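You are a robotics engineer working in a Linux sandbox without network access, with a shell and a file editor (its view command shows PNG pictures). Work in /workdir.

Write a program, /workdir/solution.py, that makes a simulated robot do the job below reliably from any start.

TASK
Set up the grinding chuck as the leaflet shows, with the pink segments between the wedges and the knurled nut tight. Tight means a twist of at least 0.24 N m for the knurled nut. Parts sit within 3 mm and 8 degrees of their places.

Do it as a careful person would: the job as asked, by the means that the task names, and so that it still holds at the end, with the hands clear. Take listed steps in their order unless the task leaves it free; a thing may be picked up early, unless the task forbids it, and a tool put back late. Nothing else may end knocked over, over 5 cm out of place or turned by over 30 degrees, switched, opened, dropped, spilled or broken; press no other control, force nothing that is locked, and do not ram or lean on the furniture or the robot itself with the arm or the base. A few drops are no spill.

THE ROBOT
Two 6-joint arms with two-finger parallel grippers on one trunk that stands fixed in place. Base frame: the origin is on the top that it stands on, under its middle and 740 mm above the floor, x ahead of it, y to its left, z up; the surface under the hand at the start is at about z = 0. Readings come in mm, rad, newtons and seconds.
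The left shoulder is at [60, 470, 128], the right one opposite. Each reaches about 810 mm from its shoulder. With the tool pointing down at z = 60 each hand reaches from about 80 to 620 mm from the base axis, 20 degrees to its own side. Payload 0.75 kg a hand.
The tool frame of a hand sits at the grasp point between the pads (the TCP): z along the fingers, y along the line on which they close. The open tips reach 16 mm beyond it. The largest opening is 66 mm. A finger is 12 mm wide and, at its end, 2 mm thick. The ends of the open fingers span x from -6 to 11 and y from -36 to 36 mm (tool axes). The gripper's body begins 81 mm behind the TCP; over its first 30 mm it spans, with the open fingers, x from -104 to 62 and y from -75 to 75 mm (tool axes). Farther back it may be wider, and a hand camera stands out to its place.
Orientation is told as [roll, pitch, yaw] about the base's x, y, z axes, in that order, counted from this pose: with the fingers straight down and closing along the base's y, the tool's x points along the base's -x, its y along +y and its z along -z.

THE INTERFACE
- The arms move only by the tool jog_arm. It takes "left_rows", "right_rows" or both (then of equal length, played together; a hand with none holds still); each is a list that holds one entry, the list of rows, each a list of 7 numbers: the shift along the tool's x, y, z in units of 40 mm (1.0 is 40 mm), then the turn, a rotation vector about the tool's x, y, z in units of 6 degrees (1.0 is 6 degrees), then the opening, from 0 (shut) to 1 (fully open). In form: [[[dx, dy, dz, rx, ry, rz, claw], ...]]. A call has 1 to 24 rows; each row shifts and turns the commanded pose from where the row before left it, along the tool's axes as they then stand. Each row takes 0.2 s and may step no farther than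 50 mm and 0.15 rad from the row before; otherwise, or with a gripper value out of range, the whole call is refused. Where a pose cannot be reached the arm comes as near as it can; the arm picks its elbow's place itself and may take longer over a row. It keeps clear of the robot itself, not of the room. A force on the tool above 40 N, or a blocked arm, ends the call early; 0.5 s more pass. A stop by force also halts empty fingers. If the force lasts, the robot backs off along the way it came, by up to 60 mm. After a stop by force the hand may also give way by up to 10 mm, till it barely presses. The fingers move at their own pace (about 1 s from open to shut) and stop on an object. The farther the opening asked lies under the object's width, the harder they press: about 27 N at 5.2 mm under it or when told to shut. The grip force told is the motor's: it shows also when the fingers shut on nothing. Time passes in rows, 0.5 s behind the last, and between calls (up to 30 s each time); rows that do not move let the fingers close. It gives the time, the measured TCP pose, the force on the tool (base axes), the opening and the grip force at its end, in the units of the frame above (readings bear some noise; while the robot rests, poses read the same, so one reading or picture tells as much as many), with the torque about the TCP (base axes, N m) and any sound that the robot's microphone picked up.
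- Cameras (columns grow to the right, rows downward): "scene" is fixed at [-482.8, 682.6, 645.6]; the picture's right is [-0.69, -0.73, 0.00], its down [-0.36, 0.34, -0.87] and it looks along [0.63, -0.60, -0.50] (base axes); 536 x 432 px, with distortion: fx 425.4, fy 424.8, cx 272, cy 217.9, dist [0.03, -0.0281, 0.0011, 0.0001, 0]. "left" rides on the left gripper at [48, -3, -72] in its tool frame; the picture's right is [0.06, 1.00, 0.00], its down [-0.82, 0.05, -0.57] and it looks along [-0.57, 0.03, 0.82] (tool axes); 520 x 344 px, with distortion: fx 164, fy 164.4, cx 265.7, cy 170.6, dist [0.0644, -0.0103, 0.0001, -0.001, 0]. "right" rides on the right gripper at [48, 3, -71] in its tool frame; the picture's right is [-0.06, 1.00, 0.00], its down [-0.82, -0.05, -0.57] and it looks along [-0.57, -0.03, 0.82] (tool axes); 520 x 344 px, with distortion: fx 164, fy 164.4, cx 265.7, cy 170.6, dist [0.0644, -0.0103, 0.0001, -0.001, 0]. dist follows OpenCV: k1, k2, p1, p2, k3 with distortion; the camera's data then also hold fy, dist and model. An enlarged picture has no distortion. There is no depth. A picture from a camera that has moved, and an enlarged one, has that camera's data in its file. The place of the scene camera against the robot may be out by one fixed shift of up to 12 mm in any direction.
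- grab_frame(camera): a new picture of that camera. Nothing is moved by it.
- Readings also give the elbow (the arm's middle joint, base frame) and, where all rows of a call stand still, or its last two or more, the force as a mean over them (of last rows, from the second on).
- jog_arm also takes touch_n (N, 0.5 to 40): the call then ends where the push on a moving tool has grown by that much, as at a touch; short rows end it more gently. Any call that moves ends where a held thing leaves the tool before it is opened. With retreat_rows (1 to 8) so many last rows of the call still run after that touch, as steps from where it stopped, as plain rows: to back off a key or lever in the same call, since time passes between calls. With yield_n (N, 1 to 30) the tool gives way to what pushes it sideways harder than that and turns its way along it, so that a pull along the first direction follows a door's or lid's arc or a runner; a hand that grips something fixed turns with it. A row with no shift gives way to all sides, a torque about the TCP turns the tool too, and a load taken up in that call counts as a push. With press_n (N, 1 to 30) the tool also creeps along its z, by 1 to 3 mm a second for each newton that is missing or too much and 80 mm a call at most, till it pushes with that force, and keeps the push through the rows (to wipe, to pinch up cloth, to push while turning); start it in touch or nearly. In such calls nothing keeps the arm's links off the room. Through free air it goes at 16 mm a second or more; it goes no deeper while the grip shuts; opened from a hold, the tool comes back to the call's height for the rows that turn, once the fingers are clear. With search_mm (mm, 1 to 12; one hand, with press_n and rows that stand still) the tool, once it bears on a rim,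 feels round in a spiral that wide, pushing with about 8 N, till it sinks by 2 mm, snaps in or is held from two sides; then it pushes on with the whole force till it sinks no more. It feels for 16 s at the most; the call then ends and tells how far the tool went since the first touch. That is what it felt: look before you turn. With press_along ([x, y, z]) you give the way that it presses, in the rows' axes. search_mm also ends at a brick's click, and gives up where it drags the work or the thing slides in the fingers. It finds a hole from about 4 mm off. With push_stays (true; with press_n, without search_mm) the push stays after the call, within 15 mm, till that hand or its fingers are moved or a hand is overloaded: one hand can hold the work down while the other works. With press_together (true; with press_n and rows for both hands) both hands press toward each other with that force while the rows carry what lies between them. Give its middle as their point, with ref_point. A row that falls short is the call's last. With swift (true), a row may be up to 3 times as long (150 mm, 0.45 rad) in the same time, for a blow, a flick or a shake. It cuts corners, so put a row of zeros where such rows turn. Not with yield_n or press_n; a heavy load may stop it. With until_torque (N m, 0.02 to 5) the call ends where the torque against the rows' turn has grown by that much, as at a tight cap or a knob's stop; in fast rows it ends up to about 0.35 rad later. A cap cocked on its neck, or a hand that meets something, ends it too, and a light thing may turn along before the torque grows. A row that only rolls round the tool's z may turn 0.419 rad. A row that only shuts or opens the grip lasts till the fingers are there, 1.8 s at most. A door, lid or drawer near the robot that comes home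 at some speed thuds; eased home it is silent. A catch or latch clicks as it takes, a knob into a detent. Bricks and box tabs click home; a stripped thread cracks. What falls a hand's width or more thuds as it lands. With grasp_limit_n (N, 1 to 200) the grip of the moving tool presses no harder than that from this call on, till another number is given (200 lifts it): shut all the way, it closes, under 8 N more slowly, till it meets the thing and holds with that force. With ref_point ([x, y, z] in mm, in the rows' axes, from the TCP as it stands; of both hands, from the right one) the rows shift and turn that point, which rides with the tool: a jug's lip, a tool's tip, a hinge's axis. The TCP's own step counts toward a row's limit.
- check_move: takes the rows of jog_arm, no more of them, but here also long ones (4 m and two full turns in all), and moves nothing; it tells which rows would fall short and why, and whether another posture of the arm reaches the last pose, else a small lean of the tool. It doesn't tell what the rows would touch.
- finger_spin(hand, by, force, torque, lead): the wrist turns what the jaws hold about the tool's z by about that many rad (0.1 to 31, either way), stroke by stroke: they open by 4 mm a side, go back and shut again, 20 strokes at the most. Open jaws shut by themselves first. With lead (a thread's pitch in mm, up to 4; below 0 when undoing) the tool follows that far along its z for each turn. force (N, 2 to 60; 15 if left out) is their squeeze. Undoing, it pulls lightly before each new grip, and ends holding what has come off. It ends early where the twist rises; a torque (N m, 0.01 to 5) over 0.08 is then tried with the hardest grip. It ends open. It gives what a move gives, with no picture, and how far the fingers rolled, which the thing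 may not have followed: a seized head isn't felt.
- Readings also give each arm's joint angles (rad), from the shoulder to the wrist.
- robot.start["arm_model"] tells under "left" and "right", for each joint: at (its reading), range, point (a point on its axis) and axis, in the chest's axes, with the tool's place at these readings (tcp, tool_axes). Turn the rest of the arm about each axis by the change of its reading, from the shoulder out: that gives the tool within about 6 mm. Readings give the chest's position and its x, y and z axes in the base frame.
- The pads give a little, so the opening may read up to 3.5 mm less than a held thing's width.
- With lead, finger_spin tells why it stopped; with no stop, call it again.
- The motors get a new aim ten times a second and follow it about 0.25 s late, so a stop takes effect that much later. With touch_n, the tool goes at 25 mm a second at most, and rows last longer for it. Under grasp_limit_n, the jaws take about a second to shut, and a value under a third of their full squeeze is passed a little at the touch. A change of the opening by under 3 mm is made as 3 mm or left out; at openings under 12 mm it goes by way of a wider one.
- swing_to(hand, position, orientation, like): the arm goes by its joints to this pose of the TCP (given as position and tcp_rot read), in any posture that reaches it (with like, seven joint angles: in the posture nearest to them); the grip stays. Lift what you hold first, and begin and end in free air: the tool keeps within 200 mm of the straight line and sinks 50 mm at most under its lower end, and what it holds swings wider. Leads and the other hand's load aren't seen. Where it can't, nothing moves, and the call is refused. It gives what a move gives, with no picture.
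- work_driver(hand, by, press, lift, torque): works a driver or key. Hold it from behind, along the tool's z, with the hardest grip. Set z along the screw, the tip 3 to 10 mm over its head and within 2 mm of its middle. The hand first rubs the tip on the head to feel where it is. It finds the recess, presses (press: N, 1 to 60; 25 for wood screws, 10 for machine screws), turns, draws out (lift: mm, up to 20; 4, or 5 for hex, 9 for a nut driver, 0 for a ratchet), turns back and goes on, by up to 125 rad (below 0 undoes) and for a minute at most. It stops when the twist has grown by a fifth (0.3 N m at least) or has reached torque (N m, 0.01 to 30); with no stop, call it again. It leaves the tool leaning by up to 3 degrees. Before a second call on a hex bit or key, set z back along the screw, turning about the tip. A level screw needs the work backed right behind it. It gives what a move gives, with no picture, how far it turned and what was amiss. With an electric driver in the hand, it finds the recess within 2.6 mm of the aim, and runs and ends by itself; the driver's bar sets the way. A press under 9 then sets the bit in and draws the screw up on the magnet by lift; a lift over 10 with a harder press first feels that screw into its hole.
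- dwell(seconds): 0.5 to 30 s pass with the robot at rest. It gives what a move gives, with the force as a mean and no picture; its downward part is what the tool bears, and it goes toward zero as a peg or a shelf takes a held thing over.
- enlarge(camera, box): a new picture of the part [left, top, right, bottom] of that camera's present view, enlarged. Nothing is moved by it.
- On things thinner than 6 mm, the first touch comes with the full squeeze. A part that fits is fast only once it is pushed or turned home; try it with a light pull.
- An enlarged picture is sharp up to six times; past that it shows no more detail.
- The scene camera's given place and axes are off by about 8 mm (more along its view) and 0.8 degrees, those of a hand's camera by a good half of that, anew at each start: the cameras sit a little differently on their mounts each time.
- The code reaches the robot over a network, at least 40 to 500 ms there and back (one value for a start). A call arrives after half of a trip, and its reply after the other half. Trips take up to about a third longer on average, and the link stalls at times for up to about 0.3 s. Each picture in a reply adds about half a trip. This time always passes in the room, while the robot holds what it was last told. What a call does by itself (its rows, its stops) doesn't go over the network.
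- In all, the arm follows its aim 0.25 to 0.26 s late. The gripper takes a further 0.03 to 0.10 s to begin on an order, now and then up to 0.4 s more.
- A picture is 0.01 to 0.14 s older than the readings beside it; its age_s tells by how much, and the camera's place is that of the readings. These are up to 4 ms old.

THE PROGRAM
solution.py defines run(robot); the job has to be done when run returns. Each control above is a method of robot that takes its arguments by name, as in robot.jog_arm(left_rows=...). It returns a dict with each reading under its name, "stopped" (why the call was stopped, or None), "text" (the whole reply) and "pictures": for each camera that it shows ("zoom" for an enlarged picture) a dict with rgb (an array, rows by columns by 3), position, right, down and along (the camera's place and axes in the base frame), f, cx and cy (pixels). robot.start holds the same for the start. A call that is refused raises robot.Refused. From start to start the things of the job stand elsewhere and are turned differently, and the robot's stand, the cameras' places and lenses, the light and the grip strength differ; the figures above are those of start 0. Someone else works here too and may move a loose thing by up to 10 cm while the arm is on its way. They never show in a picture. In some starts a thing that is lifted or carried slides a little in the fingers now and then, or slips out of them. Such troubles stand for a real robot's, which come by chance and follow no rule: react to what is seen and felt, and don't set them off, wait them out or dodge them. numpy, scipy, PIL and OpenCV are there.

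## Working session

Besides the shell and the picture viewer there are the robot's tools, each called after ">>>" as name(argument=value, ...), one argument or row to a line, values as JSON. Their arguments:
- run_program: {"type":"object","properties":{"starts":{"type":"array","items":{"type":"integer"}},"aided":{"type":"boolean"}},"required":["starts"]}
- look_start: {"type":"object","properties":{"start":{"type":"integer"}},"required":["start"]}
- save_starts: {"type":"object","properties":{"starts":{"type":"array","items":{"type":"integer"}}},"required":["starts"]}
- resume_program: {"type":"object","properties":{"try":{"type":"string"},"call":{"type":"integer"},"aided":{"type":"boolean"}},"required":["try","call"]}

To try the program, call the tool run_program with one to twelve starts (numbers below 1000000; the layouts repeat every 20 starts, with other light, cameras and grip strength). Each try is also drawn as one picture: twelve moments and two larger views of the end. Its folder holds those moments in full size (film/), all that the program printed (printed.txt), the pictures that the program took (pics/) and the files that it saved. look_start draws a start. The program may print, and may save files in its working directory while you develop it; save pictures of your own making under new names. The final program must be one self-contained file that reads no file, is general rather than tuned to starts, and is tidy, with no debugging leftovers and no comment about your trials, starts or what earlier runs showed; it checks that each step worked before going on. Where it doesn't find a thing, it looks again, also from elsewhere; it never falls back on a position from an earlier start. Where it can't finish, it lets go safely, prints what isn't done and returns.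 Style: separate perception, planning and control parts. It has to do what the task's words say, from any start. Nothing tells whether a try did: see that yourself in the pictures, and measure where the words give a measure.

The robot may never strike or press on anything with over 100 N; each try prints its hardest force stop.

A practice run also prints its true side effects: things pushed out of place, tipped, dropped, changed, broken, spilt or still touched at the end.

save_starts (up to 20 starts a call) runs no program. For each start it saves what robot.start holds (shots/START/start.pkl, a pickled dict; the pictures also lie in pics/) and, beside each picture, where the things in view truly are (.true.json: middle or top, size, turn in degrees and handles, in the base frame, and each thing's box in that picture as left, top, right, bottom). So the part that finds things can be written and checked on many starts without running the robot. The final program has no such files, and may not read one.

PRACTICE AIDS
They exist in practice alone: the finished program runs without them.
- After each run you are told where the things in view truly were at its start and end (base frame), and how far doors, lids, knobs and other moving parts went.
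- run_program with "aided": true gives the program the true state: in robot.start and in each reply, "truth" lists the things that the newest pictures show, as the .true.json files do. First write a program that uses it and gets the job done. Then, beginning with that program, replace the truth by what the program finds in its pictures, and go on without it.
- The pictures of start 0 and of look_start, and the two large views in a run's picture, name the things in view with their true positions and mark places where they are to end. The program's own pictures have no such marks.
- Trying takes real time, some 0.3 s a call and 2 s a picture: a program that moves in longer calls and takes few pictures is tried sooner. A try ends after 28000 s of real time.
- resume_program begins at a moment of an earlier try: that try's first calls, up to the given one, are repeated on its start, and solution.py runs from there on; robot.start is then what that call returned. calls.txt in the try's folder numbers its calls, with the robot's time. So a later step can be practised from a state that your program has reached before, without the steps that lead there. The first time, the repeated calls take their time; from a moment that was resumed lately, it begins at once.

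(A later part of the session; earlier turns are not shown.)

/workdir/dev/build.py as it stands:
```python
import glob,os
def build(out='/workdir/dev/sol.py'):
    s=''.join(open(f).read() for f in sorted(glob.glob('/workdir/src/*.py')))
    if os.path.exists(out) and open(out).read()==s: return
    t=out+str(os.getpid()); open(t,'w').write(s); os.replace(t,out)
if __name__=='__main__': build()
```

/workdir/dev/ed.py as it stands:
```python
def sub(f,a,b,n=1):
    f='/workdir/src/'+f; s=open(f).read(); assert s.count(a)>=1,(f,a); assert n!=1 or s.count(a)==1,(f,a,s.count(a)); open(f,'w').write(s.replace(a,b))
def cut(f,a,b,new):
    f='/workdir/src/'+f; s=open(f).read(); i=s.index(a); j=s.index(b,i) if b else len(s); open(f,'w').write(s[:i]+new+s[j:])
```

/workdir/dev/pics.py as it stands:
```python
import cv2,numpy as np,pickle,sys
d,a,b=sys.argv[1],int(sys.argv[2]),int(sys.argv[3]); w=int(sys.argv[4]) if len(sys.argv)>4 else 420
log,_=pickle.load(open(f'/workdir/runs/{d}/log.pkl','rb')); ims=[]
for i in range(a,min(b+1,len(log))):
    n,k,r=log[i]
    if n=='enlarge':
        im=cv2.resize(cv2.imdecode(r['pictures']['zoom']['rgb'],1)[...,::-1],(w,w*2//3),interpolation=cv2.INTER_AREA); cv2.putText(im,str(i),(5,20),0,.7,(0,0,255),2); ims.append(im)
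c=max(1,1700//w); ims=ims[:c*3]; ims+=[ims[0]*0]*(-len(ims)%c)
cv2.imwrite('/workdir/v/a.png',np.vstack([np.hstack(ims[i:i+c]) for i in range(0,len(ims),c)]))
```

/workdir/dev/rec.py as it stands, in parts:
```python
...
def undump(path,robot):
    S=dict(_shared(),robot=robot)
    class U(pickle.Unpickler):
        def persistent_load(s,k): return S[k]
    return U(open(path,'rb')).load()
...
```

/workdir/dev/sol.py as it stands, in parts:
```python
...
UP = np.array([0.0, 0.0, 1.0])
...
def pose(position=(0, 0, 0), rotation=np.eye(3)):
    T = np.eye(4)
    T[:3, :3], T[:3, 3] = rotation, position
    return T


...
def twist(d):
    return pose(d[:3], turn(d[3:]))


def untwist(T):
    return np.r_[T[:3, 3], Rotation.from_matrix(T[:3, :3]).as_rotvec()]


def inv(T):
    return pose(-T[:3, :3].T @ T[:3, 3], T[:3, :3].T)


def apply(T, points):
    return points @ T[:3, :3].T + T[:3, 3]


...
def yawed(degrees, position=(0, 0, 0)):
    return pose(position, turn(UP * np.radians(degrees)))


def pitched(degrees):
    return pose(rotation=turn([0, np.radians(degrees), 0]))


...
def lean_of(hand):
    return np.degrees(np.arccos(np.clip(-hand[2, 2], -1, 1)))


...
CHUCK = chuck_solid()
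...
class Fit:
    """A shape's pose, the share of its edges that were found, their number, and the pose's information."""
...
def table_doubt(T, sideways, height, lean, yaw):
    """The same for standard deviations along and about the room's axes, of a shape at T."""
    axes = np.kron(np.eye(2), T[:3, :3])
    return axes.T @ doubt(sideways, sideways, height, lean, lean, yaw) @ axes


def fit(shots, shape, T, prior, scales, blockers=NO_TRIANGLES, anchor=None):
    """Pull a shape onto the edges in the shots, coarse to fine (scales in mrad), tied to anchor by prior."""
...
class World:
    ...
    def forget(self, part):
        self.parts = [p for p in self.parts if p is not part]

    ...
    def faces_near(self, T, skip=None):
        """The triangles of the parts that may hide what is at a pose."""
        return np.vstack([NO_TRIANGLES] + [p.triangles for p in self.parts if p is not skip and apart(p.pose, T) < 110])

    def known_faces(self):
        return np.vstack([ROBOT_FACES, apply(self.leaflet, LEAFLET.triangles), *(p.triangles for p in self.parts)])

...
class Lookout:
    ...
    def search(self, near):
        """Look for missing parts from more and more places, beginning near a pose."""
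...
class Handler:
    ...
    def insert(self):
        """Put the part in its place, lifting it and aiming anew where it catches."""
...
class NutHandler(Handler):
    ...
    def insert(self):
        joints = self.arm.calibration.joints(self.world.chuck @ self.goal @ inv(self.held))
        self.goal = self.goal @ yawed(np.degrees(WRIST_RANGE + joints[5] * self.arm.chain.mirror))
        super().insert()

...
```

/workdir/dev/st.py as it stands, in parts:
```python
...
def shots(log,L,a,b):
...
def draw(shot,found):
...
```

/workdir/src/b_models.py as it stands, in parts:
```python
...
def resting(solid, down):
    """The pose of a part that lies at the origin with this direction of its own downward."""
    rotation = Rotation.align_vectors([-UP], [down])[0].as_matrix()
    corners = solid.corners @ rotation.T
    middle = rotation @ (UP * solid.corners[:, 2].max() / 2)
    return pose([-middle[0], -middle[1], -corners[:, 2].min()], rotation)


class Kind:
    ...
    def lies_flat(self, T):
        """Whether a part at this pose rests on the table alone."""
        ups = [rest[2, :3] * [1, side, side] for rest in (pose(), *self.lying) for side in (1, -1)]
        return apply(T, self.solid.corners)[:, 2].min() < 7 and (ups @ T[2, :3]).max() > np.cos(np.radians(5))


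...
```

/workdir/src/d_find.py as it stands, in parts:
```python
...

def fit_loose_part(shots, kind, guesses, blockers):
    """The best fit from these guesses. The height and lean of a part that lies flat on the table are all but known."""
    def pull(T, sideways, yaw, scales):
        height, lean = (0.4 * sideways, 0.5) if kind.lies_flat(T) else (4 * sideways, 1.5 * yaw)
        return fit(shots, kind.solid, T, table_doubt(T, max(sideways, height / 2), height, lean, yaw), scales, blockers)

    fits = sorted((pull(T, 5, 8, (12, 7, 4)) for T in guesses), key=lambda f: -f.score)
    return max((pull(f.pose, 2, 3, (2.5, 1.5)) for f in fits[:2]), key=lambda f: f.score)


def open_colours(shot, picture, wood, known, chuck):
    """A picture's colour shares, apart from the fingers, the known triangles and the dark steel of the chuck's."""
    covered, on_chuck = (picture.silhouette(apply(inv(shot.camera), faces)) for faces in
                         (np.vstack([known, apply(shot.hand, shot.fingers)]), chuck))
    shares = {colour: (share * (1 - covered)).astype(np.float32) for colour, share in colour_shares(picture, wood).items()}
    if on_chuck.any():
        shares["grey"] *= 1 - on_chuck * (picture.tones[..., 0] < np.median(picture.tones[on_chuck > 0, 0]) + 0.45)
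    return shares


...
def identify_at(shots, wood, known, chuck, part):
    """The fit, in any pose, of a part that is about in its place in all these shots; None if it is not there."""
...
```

```bash
cd /workdir; rm -rf runs/*/pics; for s in 1 3 22; do echo "--- $s"; grep -E "DROP|examine|->|search|TROUBLE|STOP|==|take_in|end t" runs/026_start$s/trace.txt | awk '/DROP/{f=1} f' | cut -c1-150 | head -75; done
```

```text
--- 1
91 DROP steel wedge [  21.1 -116.9] 51
93 TROUBLE in insert : dropped on purpose score 0.77
96  search ['steel wedge']
99  take_in - + wed(171,-108)
99  examine wedge [ 170.8 -107.6   30.7] lean 95 low 15.7 flat False
109   -> wedge [ 170.8 -103.7   10. ] lean 90 low 0.0 flat True 0.68 TRUTH [167.0, -105.0, 10.0] 90
109 == steel wedge right seat 2 tilt 0 0 width 20.5 from [ 193.1 -214.9   11. ] up 1.0 t 194
116 TROUBLE in see_part : the steel wedge is not where it was score 0.01
119  search ['steel wedge']
122  take_in - + wed(106,-172)
122  examine wedge [ 105.6 -171.9   11.1] lean 0 low 0.0 flat True
132   -> wedge [ 104.7 -171.3   11. ] lean 0 low -0.0 flat True 0.6 TRUTH [99.0, -171.0, 11.0] 0
132 == steel wedge right seat 2 tilt 0 0 width 20.5 from [ 104.7 -171.3   11. ] up 1.0 t 242
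166 == steel wedge right seat 3 tilt 1 0 width 20.5 from [ 212.  -337.8   11.1] up 1.0 t 290
182 DROP steel wedge [ 10.7 -85.2] 52
184 TROUBLE in insert : dropped on purpose score 0.76
190  search ['steel wedge']
199  take_in - + wed(196,-88)
199  examine wedge [195.7 -87.5  10.5] lean 90 low 0.0 flat True
209   -> wedge [195.5 -88.3  17. ] lean 90 low 0.0 flat False 0.74 TRUTH [192.0, -90.0, 17.0] 90
209 == steel wedge right seat 3 tilt 0 0 width 20.5 from [ 203.8 -271.1   11. ] up 1.0 t 394
249 == steel wedge right seat 1 tilt 12 12 width 20.5 from [ 30.2 -91.9  11. ] up 1.0 t 457
264 DROP steel wedge [-59.9 -39.8] 52
266 TROUBLE in insert : dropped on purpose score 0.78
273  search ['steel wedge']
282  take_in - + wed(36,-54)
282  examine wedge [195.7 -87.7  10.6] lean 90 low 0.0 flat True
292   -> wedge [195.6 -88.1  17. ] lean 90 low 0.0 flat False 0.67 TRUTH [192.0, -90.0, 17.0] 90
292  examine wedge [ 36.2 -53.7  11.1] lean 0 low 0.0 flat True
297 TROUBLE in jog : the right arm fell short of its target score 0.67
299 TROUBLE in jog : the right arm fell short of its target score 0.67
299   -> 0.67 TRUTH [32.0, -52.0, 11.0] 180
299 == steel wedge right seat 4 tilt 24 24 width 20.5 from [ 36.2 -53.7  11.1] up 1.0 t 586
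341 == steel wedge right seat 5 tilt 24 24 width 20.3 from [  53.  -333.3   11.1] up 1.0 t 647
376 == steel wedge right seat None tilt 0 0 width 22 from [ 170.8 -103.7   10. ] up 0.0 t 698
400 == steel wedge right seat 1 tilt 55 35 width 27 from [ 120. -200.   10.] up -0.0 t 748
436 == steel wedge right seat None tilt 8 42 width 22 from [195.6 -88.1  17. ] up 0.0 t 804
458 == steel wedge right seat None tilt 46 45 width 20.5 from [ 140.  -200.    12.9] up -0.0 t 850
487 == steel wedge right seat 0 tilt 0 0 width 20.5 from [ 140. -200.   11.] up 1.0 t 900
521 == pink segment left seat 3 tilt 0 0 width 20.5 from [ 43.  260.5  32. ] up 1.0 t 943
537 DROP pink segment [-44.3  93.8] 65
539 TROUBLE in insert : dropped on purpose score 0.73
542  search ['pink segment']
545  take_in - + seg(125,95)
545  examine segment [124.7  95.1  32. ] lean 0 low -0.0 flat True
554   -> segment [123.9  95.6  32. ] lean 0 low -0.0 flat True 0.54 TRUTH [123.0, 95.0, 32.0] 0
554 == pink segment left seat 3 tilt 0 0 width 20.5 from [123.9  95.6  32. ] up 1.0 t 1006
591 == pink segment left seat 2 tilt 0 0 width 20.5 from [160.8 134.6  32. ] up 1.0 t 1066
624 == pink segment left seat 1 tilt 0 0 width 20.5 from [ 46.9 115.4  32. ] up 1.0 t 1110
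640 DROP pink segment [-88.6  85. ] 93
642 TROUBLE in insert : dropped on purpose score 0.73
646  search ['pink segment']
649  take_in - + seg(121,110)
649  examine segment [121.5 110.3  10.1] lean 90 low 0.0 flat True
658   -> segment [120.6 111.3  10.2] lean 90 low 0.0 flat True 0.52 TRUTH [120.0, 110.0, 10.0] 90
658 == pink segment left seat 4 tilt 0 0 width 20.5 from [105.9 178.8  32. ] up 1.0 t 1169
700 == pink segment left seat 1 tilt 24 24 width 20.5 from [ 34.1 317.9  32. ] up 1.0 t 1236
716 DROP pink segment [-32.3  77.9] 102
718 TROUBLE in insert : dropped on purpose score 0.76
723  search ['pink segment']
740  take_in - seg(121,111) + seg(119,112) seg(115,146)
740  examine segment [119.1 111.5  10.6] lean 90 low 0.0 flat True
749   -> segment [117.9 108.1  10.2] lean 90 low 0.0 flat True 0.34 TRUTH [117.0, 107.0, 10.0] 90
749  examine segment [114.6 145.6  18.9] lean 102 low 0.0 flat False
759   -> 0.37 TRUTH [113.0, 146.0, 22.0] 109
779  examine segment [138.3  50.6  47.8] lean 0 low 15.7 flat False
788   -> 0.39 TRUTH [136.0, 50.0, 46.0] 0
800  take_in - + seg(140,52)
800  examine segment [139.7  51.9  51.2] lean 1 low 19.0 flat False
809   -> 0.4 TRUTH [136.0, 50.0, 46.0] 0
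813  take_in - + seg(139,47)
813  examine segment [138.8  47.1  32.1] lean 0 low 0.0 flat True
822   -> 0.4 TRUTH [136.0, 50.0, 46.0] 0
859  search ['pink segment']
870  take_in - seg(118,108) + seg(119,112) seg(115,146)
--- 3
133 DROP steel wedge [-28.1 -75.7] 52
135 TROUBLE in insert : dropped on purpose score 0.72
140  search ['steel wedge']
157  take_in - + wed(96,-126)
157  examine wedge [  95.7 -126.    17.6] lean 85 low 0.0 flat False
167   -> wedge [  94.  -128.1   13. ] lean 90 low 0.0 flat True 0.46 TRUTH [94.0, -128.0, 10.0] 90
167 == steel wedge right seat 4 tilt 0 0 width 20.5 from [  23.3 -278.5   11. ] up 1.0 t 326
181 DROP steel wedge [-42.3 -86.5] 53
183 TROUBLE in insert : dropped on purpose score 0.75
188  search ['steel wedge']
197  take_in - + wed(122,-85)
197  examine wedge [122.1 -85.1  11.1] lean 0 low 0.0 flat True
207   -> wedge [122.2 -85.5  11. ] lean 0 low 0.0 flat True 0.58 TRUTH [121.0, -88.0, 11.0] 0
207 == steel wedge right seat 2 tilt 0 0 width 20.5 from [122.2 -85.5  11. ] up 1.0 t 427
211  take_in - wed(94,-128) + wed(95,-126)
244 == steel wedge right seat 4 tilt 12 12 width 20.5 from [ 201.2 -271.7   11.1] up 1.0 t 481
259 DROP steel wedge [ 12.6 -95.5] 71
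261 TROUBLE in insert : dropped on purpose score 0.78
266  search ['steel wedge']
275  take_in - + wed(177,-94)
275  examine wedge [177.3 -93.6  11.1] lean 1 low -0.0 flat True
285   -> wedge [177.7 -93.4  11. ] lean 0 low 0.0 flat True 0.59 TRUTH [177.0, -96.0, 11.0] 0
285 == steel wedge right seat 4 tilt 0 0 width 20.5 from [177.7 -93.4  11. ] up 1.0 t 572
317 == steel wedge right seat 5 tilt 0 0 width 20.5 from [ 203.4 -320.5   11.1] up 1.0 t 618
349 == steel wedge right seat 1 tilt 0 0 width 20.5 from [ 141.  -166.2   11.1] up 1.0 t 664
391 == steel wedge right seat 0 tilt 55 35 width 27 from [  94.8 -125.9   10. ] up -0.0 t 722
406 DROP steel wedge [-27.2 -42.7] 101
408 TROUBLE in insert : dropped on purpose score 0.81
413  search ['steel wedge']
418  take_in - + wed(112,6)
418  examine wedge [112.1   6.3  49.1] lean 75 low 33.4 flat False
419 TROUBLE in jog : the left arm fell short of its target score 0.57
425   -> wedge [104.6   2.8  28.8] lean 86 low 14.0 flat False 0.67 TRUTH [104.0, 1.0, 29.0] 95
428 end t 832 cpu 101
--- 22
92 DROP steel wedge [ 16.1 -56.6] 69
94 TROUBLE in insert : dropped on purpose score 0.8
99  search ['steel wedge']
108  take_in - + wed(199,-52)
108  examine wedge [199.2 -52.5  29.1] lean 85 low 14.5 flat False
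118   -> 0.43 TRUTH [194.0, -50.0, 28.0] 54
160  take_in - + wed(202,-58)
160  examine wedge [201.9 -58.   43. ] lean 91 low 25.8 flat False
170   -> 0.41 TRUTH [194.0, -50.0, 28.0] 54
173  take_in - + wed(203,-51)
173  examine wedge [202.9 -51.5  28. ] lean 64 low 8.7 flat False
183   -> wedge [201.9 -58.   26.4] lean 91 low 13.4 flat False 0.41 TRUTH [194.0, -50.0, 28.0] 54
183 == thick washer right seat None tilt 0 0 width 24 from [ 143.  -129.6    4.1] up 1.0 t 437
207 end t 523 cpu 186
```

```bash
cd /workdir; awk '$1>=700' runs/026_start1/trace.txt | grep -vE " (aim|part|held|lower|regrip) " | cut -c1-140 | awk 'NR<=14 || (!/examine|take_in|->/ || NR%9==0)' | head -90; python3 dev/pics.py 026_start1 718 760 330
```

```text
700  seat segment 4 True 0.64 155 [-0.5  0.5  0.1  0.2 -0.1 -0.1]
700 == pink segment left seat 1 tilt 24 24 width 20.5 from [ 34.1 317.9  32. ] up 1.0 t 1236
716 DROP pink segment [-32.3  77.9] 102
718 TROUBLE in insert : dropped on purpose score 0.76
718  recover 0.0 True
723  inspect 0.49 [167.1   1.   -0.6   0.2  -0.1   0.5]
723  seat segment 3 True 0.59 192 [-0.1  0.4  0.3  0.2  0.1  0. ]
723  seat segment 2 False 0.46 84 [-1.5  0.2 -6.4  0.  -1.4 -0.3]
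723  seat segment 4 True 0.62 170 [-0.7 -0.7  1.8  0.1 -0.5  0.3]
723  seat segment 1 False 0.22 142 [ 1.8  2.1 -1.8  0.3  3.1 -1. ]
723  search ['pink segment']
740  take_in - seg(121,111) + seg(119,112) seg(115,146)
740  examine segment [119.1 111.5  10.6] lean 90 low 0.0 flat True
749   -> segment [117.9 108.1  10.2] lean 90 low 0.0 flat True 0.34 TRUTH [117.0, 107.0, 10.0] 90
788   -> 0.39 TRUTH [136.0, 50.0, 46.0] 0
859  search ['pink segment']
870  examine segment [119.2 111.5  10.6] lean 90 low 0.0 flat True
944   -> 0.41 TRUTH [136.0, 50.0, 46.0] 0
997 == pink segment left seat 1 tilt 35 35 width 20.5 from [109.9 342.6  32. ] up 1.0 t 2201
1039  seat segment 1 True 0.61 136 [-1.2 -0.9  0.5  0.3 -0.3  0.7]
1039  search ['pink segment']
1060   -> segment [118.1 108.   10.1] lean 90 low 0.0 flat True 0.36 TRUTH [117.0, 107.0, 10.0] 90
1158 == pink segment left seat 2 tilt 0 0 width 20.5 from [137.3  51.3  44.9] up 1.0 t 2655
1187  unsettled [ 1.7 -0.9  0.3]
1207  seat segment 2 True 0.68 168 [-0.2 -0.5  0.5 -0.2  0.  -0.5]
1207  search ['pink segment']
1315 == pink segment left seat None tilt 35 55 width 38 from [118.2 107.8  10.2] up -0.0 t 3055
1329  STOP stopped in row 5 (left hand): the force on the tool passed its limit at 50  [1.2, 6.1, -1.3] [104.6 111.1  55.7]
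1329 TROUBLE in pick : the left arm stopped in row 5 (left hand): the force on the tool passed its limit at 50 N (the readings are from afte
1329  recover 51.4 False
1332  search ['pink segment']
1420  search ['pink segment']
1485  take_in - + seg(118,146)
1529 == pink segment left seat None tilt 35 55 width 38 from [118.2 107.8  10.2] up -0.0 t 3690
1539  STOP stopped in row 5 (left hand): the force on the tool passed its limit at 54  [0.5, 6.8, 2.6] [ 99.8 108.3  51. ]
1539 TROUBLE in pick : the left arm stopped in row 5 (left hand): the force on the tool passed its limit at 54 N (the readings are from afte
1539  recover 51.6 False
1542  search ['pink segment']
1546  examine segment [120.7 103.6  10.7] lean 90 low 0.0 flat True
1612   -> 0.55 TRUTH [119.0, 101.0, 11.0] 90
1660  search ['pink segment']
1719  examine segment [119.8 102.8  10.6] lean 90 low 0.0 flat True
1779 == pink segment left seat None tilt 19 55 width 41 from [119.3 145.   20.8] up 0.3 t 4403
1804 == pink segment left seat 5 tilt 0 0 width 20.5 from [100. 180.  32.] up 1.0 t 4450
1835  seat segment 5 True 0.72 158 [ 0.3  0.3  0.6  0.3 -0.1  0.1]
1835 == pink segment left seat None tilt 35 55 width 38 from [120.5 101.4  10.1] up -0.0 t 4495
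1858 == pink segment left seat 0 tilt 0 0 width 20.5 from [100. 180.  32.] up 1.0 t 4537
1887  seat segment 0 True 0.64 156 [-0.1 -0.   1.8 -0.2  0.2  0.1]
1889  inspect 0.48 [167.2   1.3  -0.2   0.3  -0.    0.4]
1889  seat segment 3 True 0.58 191 [-0.2  0.5  0.1  0.4  0.1  0.1]
1889  seat segment 4 True 0.61 180 [-0.7 -0.7  1.8  0.2 -0.6 -0. ]
1889  seat segment 1 True 0.63 134 [-1.8 -0.2 -0.4 -0.2  0.2  0.6]
1889  seat segment 2 True 0.64 87 [-0.2  0.2 -0.7  0.1  0.4 -0.6]
1889  seat segment 5 True 0.54 192 [-0.3 -0.6  3.1 -0.2 -0.8  0.8]
1889  seat segment 0 True 0.63 198 [ 0.2 -0.2  0.5 -0.3 -0.  -0.2]
1889 == star clamp left seat 0 tilt 1 0 width 30 from [246.7 347.3   8.6] up 1.0 t 4579
1934  seat clamp 0 True 0.55 438 [-0.1 -0.7 -0.2 -0.5  0.4 -0.2]
1934 == thick washer right seat 0 tilt 0 0 width 24 from [ 261.  -139.     4.1] up 1.0 t 4645
1973  seat washer 0 True 0.77 217 [ 0.4  0.5  0.7  0.1 -0.1  0.3]
1973 == knurled nut right seat 0 tilt 1 0 width 32 from [ 298.9 -279.4    7.7] up 1.0 t 4707
2008  seat nut 0 True 0.86 318 [ 0.   0.5  6.8 -0.5  0.2 -0.1]
2008 == run_down t 4761
2052  STOP stopped in row 15 (right hand): the torque grew by the amount asked; the co [-1.3, -2.6, -1.3] [166.7   1.2  73.6]
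2080  tighten 0.383 -2.23 0.2 32.6
2086  inspect 0.49 [167.2   1.    0.2   0.2   0.1   0.6]
2086  seat segment 3 True 0.61 194 [ 0.1  0.3 -0.   0.2 -0.2 -0.1]
2086  seat segment 4 True hidden
2086  seat segment 1 True 0.6 221 [-1.6 -0.2  1.1  0.1 -0.4  1. ]
2086  seat segment 2 True 0.58 198 [ 0.5  0.1 -0.7  0.2 -0.2 -0.7]
2086  seat segment 5 True 0.68 107 [ 0.2  0.2  0.4  0.5 -0.3  0.3]
2086  seat segment 0 True 0.65 200 [ 0.2 -0.   0.2 -0.1 -0.1 -0.2]
2089 end t 4908 cpu 1370
```

View /workdir/v/a.png

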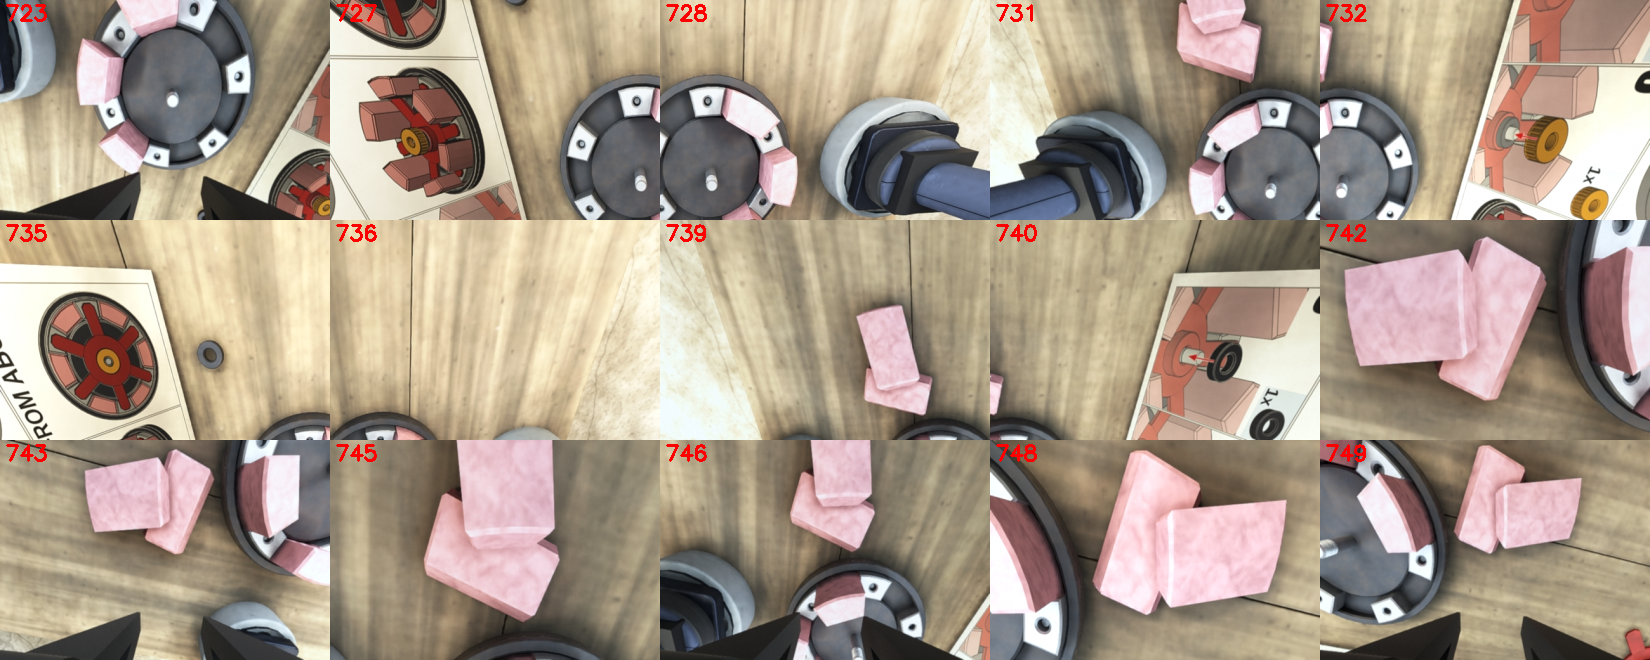

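```bash
cd /workdir; cat > /tmp/e4.py <<'EOF'
import sys; sys.path.insert(0,'/workdir/dev')
from ed import *
cut('d_find.py','def fit_loose_part','def open_colours','''def fit_loose_part(shots, kind, guesses, blockers):
    """The best fit from these guesses. The height and lean of a part that lies flat on the table are all but known."""
    def pull(views, T, sideways, yaw, scales):
        height, lean = (0.4 * sideways, 0.5) if kind.lies_flat(T) else (2 * sideways, yaw)
        return fit(views, kind.solid, T, table_doubt(T, max(sideways, height), height, lean, yaw), scales, blockers)

    def finish(T):
        """Shots from different postures disagree a little, so the last steps are made in each alone."""
        fits = [pull([shot], T, 2, 3, (4, 2.5, 1.5)) for shot in shots]
        return Fit(T @ twist(np.mean([untwist(inv(T) @ f.pose) for f in fits], 0)), np.mean([f.score for f in fits]))

    scales = (12, 7, 4) if len(shots) == 1 else (25, 14, 8)
    rough = sorted((pull(shots, T, 5, 8, scales) for T in guesses), key=lambda f: -f.score)
    return max((finish(f.pose) for f in rough[:2 * len(shots)]), key=lambda f: f.score)


''')
EOF
python3 /tmp/e4.py && python3 dev/build.py
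cat > dev/ex.py <<'EOF'
"""examine offline: ex.py run [call ...]"""
from st import *
import glob,re
d='/workdir/runs/'+sys.argv[1]; log,_=pickle.load(open(d+'/log.pkl','rb')); ims=[]
calls=[int(a) for a in sys.argv[2:]] or sorted(int(re.search(r'exam_(\d+)',f)[1]) for f in glob.glob(d+'/exam_*'))
for c in calls:
    L,arm,part=rec.undump(f'{d}/exam_{c}.pkl',None); w=L.world; w.forget(part)
    S=list(shots(log,L,c+1,c+10))[:3]; truth=[t for s in S for t in s[2]]; S=[s[1] for s in S]
    if len(S)<2: continue
    t=time.time(); f=identify_at(S,L.wood[arm.calibration],w.known_faces(),apply(w.chuck,CHUCK.triangles),part); k=part.kind
    T=min([t for t in truth if t['name'].split()[-1]==k.name.split()[-1]],key=lambda t:np.linalg.norm(t['centre']-part.middle))
    print(c,round(time.time()-t),k.name,f and (round(float(f.score),2),apply(f.pose,k.middle),round(180-lean_of(f.pose)),round(float(apply(f.pose,k.solid.corners)[:,2].min()),1)),T['centre'],T['tilt'],flush=True)
    ims+=[cv2.resize(draw(s,[(k,f.pose)]*1 if f else [])[0],(280,186),interpolation=cv2.INTER_AREA) for s in S]
ims=ims[:24]; ims+=[ims[0]*0]*(-len(ims)%6); cv2.imwrite('/workdir/v/a.png',np.vstack([np.hstack(ims[i:i+6]) for i in range(0,len(ims),6)]))
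EOF
cd dev; export OMP_NUM_THREADS=1; (timeout 550 python3 ex.py 026_start3 157 418 > /tmp/o1;  timeout 400 python3 ex.py 026_start22 >> /tmp/o1; cp ../v/a.png ../v/b.png) & timeout 550 python3 ex.py 026_start1 99 199 740 749 779 813 1546 649 545; wait; cat /tmp/o1
```

```text
99 4 steel wedge (0.8, array([ 170.8, -103.7,   10.8]), 90, 0.8) [167.0, -105.0, 10.0] 90
199 3 steel wedge (0.61, array([195.4, -87.5,  16.5]), 90, 6.0) [192.0, -90.0, 17.0] 90
740 16 pink segment (0.63, array([117.9, 108.1,  10.2]), 90, 0.1) [117.0, 107.0, 10.0] 90
749 15 pink segment (0.68, array([114.2, 146.8,  21.7]), 109, -0.3) [113.0, 146.0, 22.0] 109
779 11 pink segment (0.6, array([137.6,  51.6,  45.1]), 0, 13.1) [136.0, 50.0, 46.0] 0
813 12 pink segment (0.61, array([137.4,  51.3,  45.1]), 0, 13.1) [136.0, 50.0, 46.0] 0
1546 16 pink segment None [119.0, 101.0, 11.0] 90
649 3 pink segment (0.72, array([120.8, 111.2,  10.1]), 90, -0.1) [120.0, 110.0, 10.0] 90
545 1 pink segment (0.66, array([123.9,  95.6,  32.1]), 0, 0.0) [123.0, 95.0, 32.0] 0
157 12 steel wedge (0.64, array([  94.7, -127.1,   24.4]), 87, 8.6) [94.0, -128.0, 10.0] 90
418 6 steel wedge (0.67, array([109. ,   2.8,  30.1]), 89, 14.2) [104.0, 1.0, 29.0] 95
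108 12 steel wedge (0.46, array([198.4, -51.5,  24.7]), 91, 11.7) [194.0, -50.0, 28.0] 54
160 11 steel wedge (0.48, array([198.6, -51.7,  25. ]), 90, 11.9) [194.0, -50.0, 28.0] 54
173 12 steel wedge (0.49, array([198.6, -51.6,  24.8]), 91, 11.7) [194.0, -50.0, 28.0] 54
```

```bash
cd /workdir; python3 -c "
import cv2,numpy as np
a=cv2.imread('v/a.png');b=cv2.imread('v/b.png');cv2.imwrite('v/c.png',np.vstack([a[186:],b]))"
```

```text
(no output)
```

View /workdir/v/c.png

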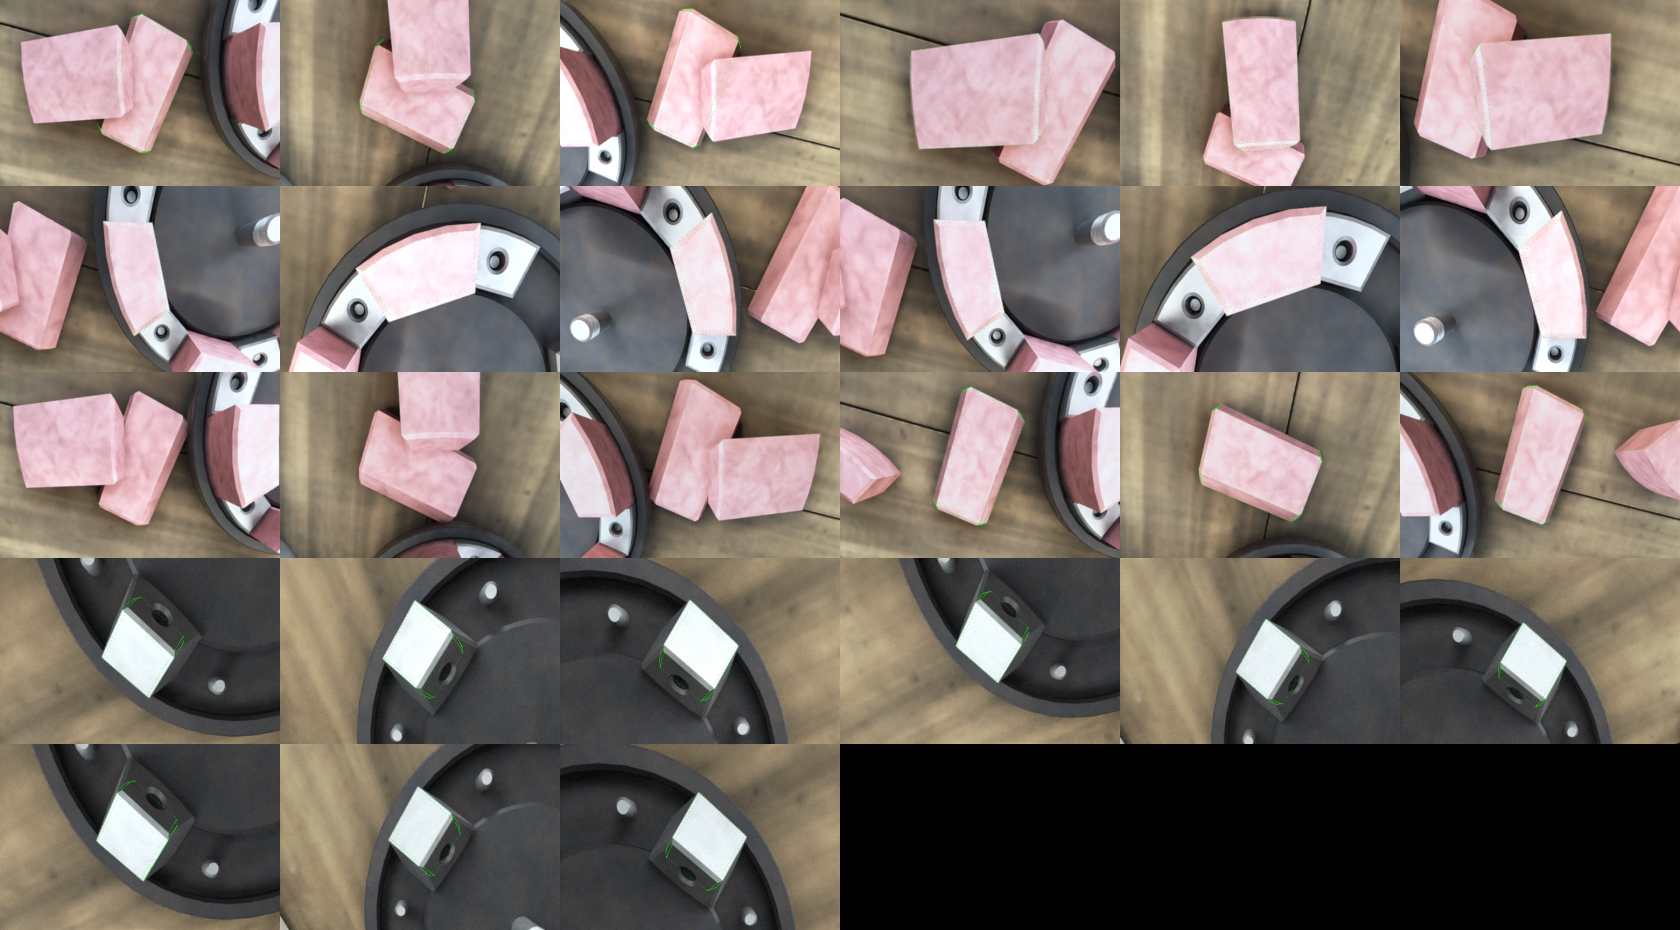

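```bash
cd /workdir/dev; cat > ex2.py <<'EOF'
from st import *
d='/workdir/runs/'+sys.argv[1]; log,_=pickle.load(open(d+'/log.pkl','rb')); ims=[]
for c in map(int,sys.argv[2:]):
    L,arm,part=rec.undump(f'{d}/exam_{c}.pkl',None); w=L.world; w.forget(part); k=part.kind
    S=list(shots(log,L,c+1,c+10))[:3]; truth=[t for s in S for t in s[2]]; S=[s[1] for s in S]
    T=min([t for t in truth if t['name'].split()[-1]==k.name.split()[-1]],key=lambda t:np.linalg.norm(t['centre']-part.middle))
    B=np.vstack([w.faces_near(part.pose),apply(w.chuck,CHUCK.triangles)])
    f0=identify_at(S,L.wood[arm.calibration],w.known_faces(),apply(w.chuck,CHUCK.triangles),part)
    mid=apply(f0.pose,k.middle) if f0 else part.middle; t=time.time()
    rests=[yawed(y)@resting(k.solid,apply(yawed(a)@pitched(tilt),-UP)) for tilt in (1,30,60,90) for a in np.arange(0,360,35/np.sin(np.radians(tilt))) for y in range(0,360,36)]
    G=[pose(mid-apply(R,k.middle))@R for R in rests]
    F=sorted((fit(S,k.solid,g,table_doubt(g,10,10,15,15),(25,14,8)) for g in G),key=lambda f:-f.score)
    print(c,len(G),round(time.time()-t),T['centre'],T['tilt'])
    for f in F[:6]: print('   ',round(f.score,2),apply(f.pose,k.middle),round(180-lean_of(f.pose)))
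    f=fit_loose_part(S,k,[f.pose for f in F[:12]],B)
    print('  =>',round(f.score,2),apply(f.pose,k.middle),round(180-lean_of(f.pose)),'was',f0 and round(f0.score,2),flush=True)
    ims+=[draw(s,[(k,f.pose)])[0] for s in S]
cv2.imwrite(f'/workdir/v/{sys.argv[1]}.png',np.vstack([np.hstack(ims[i:i+3]) for i in range(0,len(ims),3)]))
EOF
export OMP_NUM_THREADS=1; timeout 550 python3 ex2.py 026_start3 157 418 > /tmp/o1 & timeout 550 python3 ex2.py 026_start22 108 160; wait; cat /tmp/o1; cd ..; python3 -c "
import cv2,numpy as np
a=cv2.imread('v/026_start3.png');b=cv2.imread('v/026_start22.png');cv2.imwrite('v/c.png',np.vstack([a,b[:b.shape[0]//2]]))"
```

```text
108 270 17 [194.0, -50.0, 28.0] 54
    0.82 [197.8 -50.   29.5] 54
    0.81 [197.8 -50.   29.6] 54
    0.81 [197.8 -50.   29.5] 54
    0.81 [197.7 -50.   29.6] 53
    0.81 [197.7 -50.   30.1] 53
    0.78 [197.8 -50.3  28.6] 124
  => 0.8 [197.9 -50.2  28.2] 54 was 0.46
160 270 16 [194.0, -50.0, 28.0] 54
    0.83 [197.9 -50.1  29.4] 54
    0.83 [197.9 -50.1  29.4] 54
    0.82 [197.9 -50.   29.4] 54
    0.81 [197.9 -50.1  29.7] 55
    0.77 [202.7 -57.7  33.3] 87
    0.74 [199.  -53.9  35. ] 87
  => 0.79 [197.9 -50.1  28.4] 54 was 0.48
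157 270 17 [94.0, -128.0, 10.0] 90
    0.85 [  94.5 -127.4   19.8] 85
    0.84 [  94.6 -126.6   20.2] 89
    0.84 [  94.1 -126.4   20.4] 90
    0.84 [  94.6 -126.5   20. ] 90
    0.84 [  94.  -126.4   19.8] 90
    0.84 [  94.1 -126.2   20.2] 91
  => 0.65 [  94.6 -127.3   24.5] 86 was 0.64
418 270 12 [104.0, 1.0, 29.0] 95
    0.87 [108.9   3.1  30.9] 88
    0.87 [108.7   3.4  30.8] 94
    0.87 [108.7   3.4  31.1] 86
    0.86 [108.7   3.3  30.4] 87
    0.86 [108.7   3.2  30.5] 87
    0.86 [108.7   3.3  31.4] 93
  => 0.69 [108.6   3.5  27.4] 87 was 0.67Traceback (most recent call last):
  File "/workdir/dev/ex2.py", line 18, in <module>
    cv2.imwrite(f'/workdir/v/{sys.argv[1]}.png',np.vstack([np.hstack(ims[i:i+3]) for i in range(0,len(ims),3)]))
                                                ~~~~~~~~~^^^^^^^^^^^^^^^^^^^^^^^^^^^^^^^^^^^^^^^^^^^^^^^^^^^^^^
    return _nx.concatenate(arrs, 0, dtype=dtype, casting=casting)
           ~~~~~~~~~~~~~~~^^^^^^^^^^^^^^^^^^^^^^^^^^^^^^^^^^^^^^^
ValueError: all the input array dimensions except for the concatenation axis must match exactly, but along dimension 1, the array at index 0 has size 1560 and the array at index 1 has size 1040
[ WARN:0@0.006] global loadsave.cpp:275 findDecoder imread_('v/026_start3.png'): can't open/read file: check file path/integrity
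Traceback (most recent call last):
  File "<string>", line 3, in <module>
    a=cv2.imread('v/026_start3.png');b=cv2.imread('v/026_start22.png');cv2.imwrite('v/c.png',np.vstack([a,b[:b.shape[0]//2]]))
                                                                                             ~~~~~~~~~^^^^^^^^^^^^^^^^^^^^^^^
ValueError: all the input arrays must have same number of dimensions, but the array at index 0 has 2 dimension(s) and the array at index 1 has 3 dimension(s)
```

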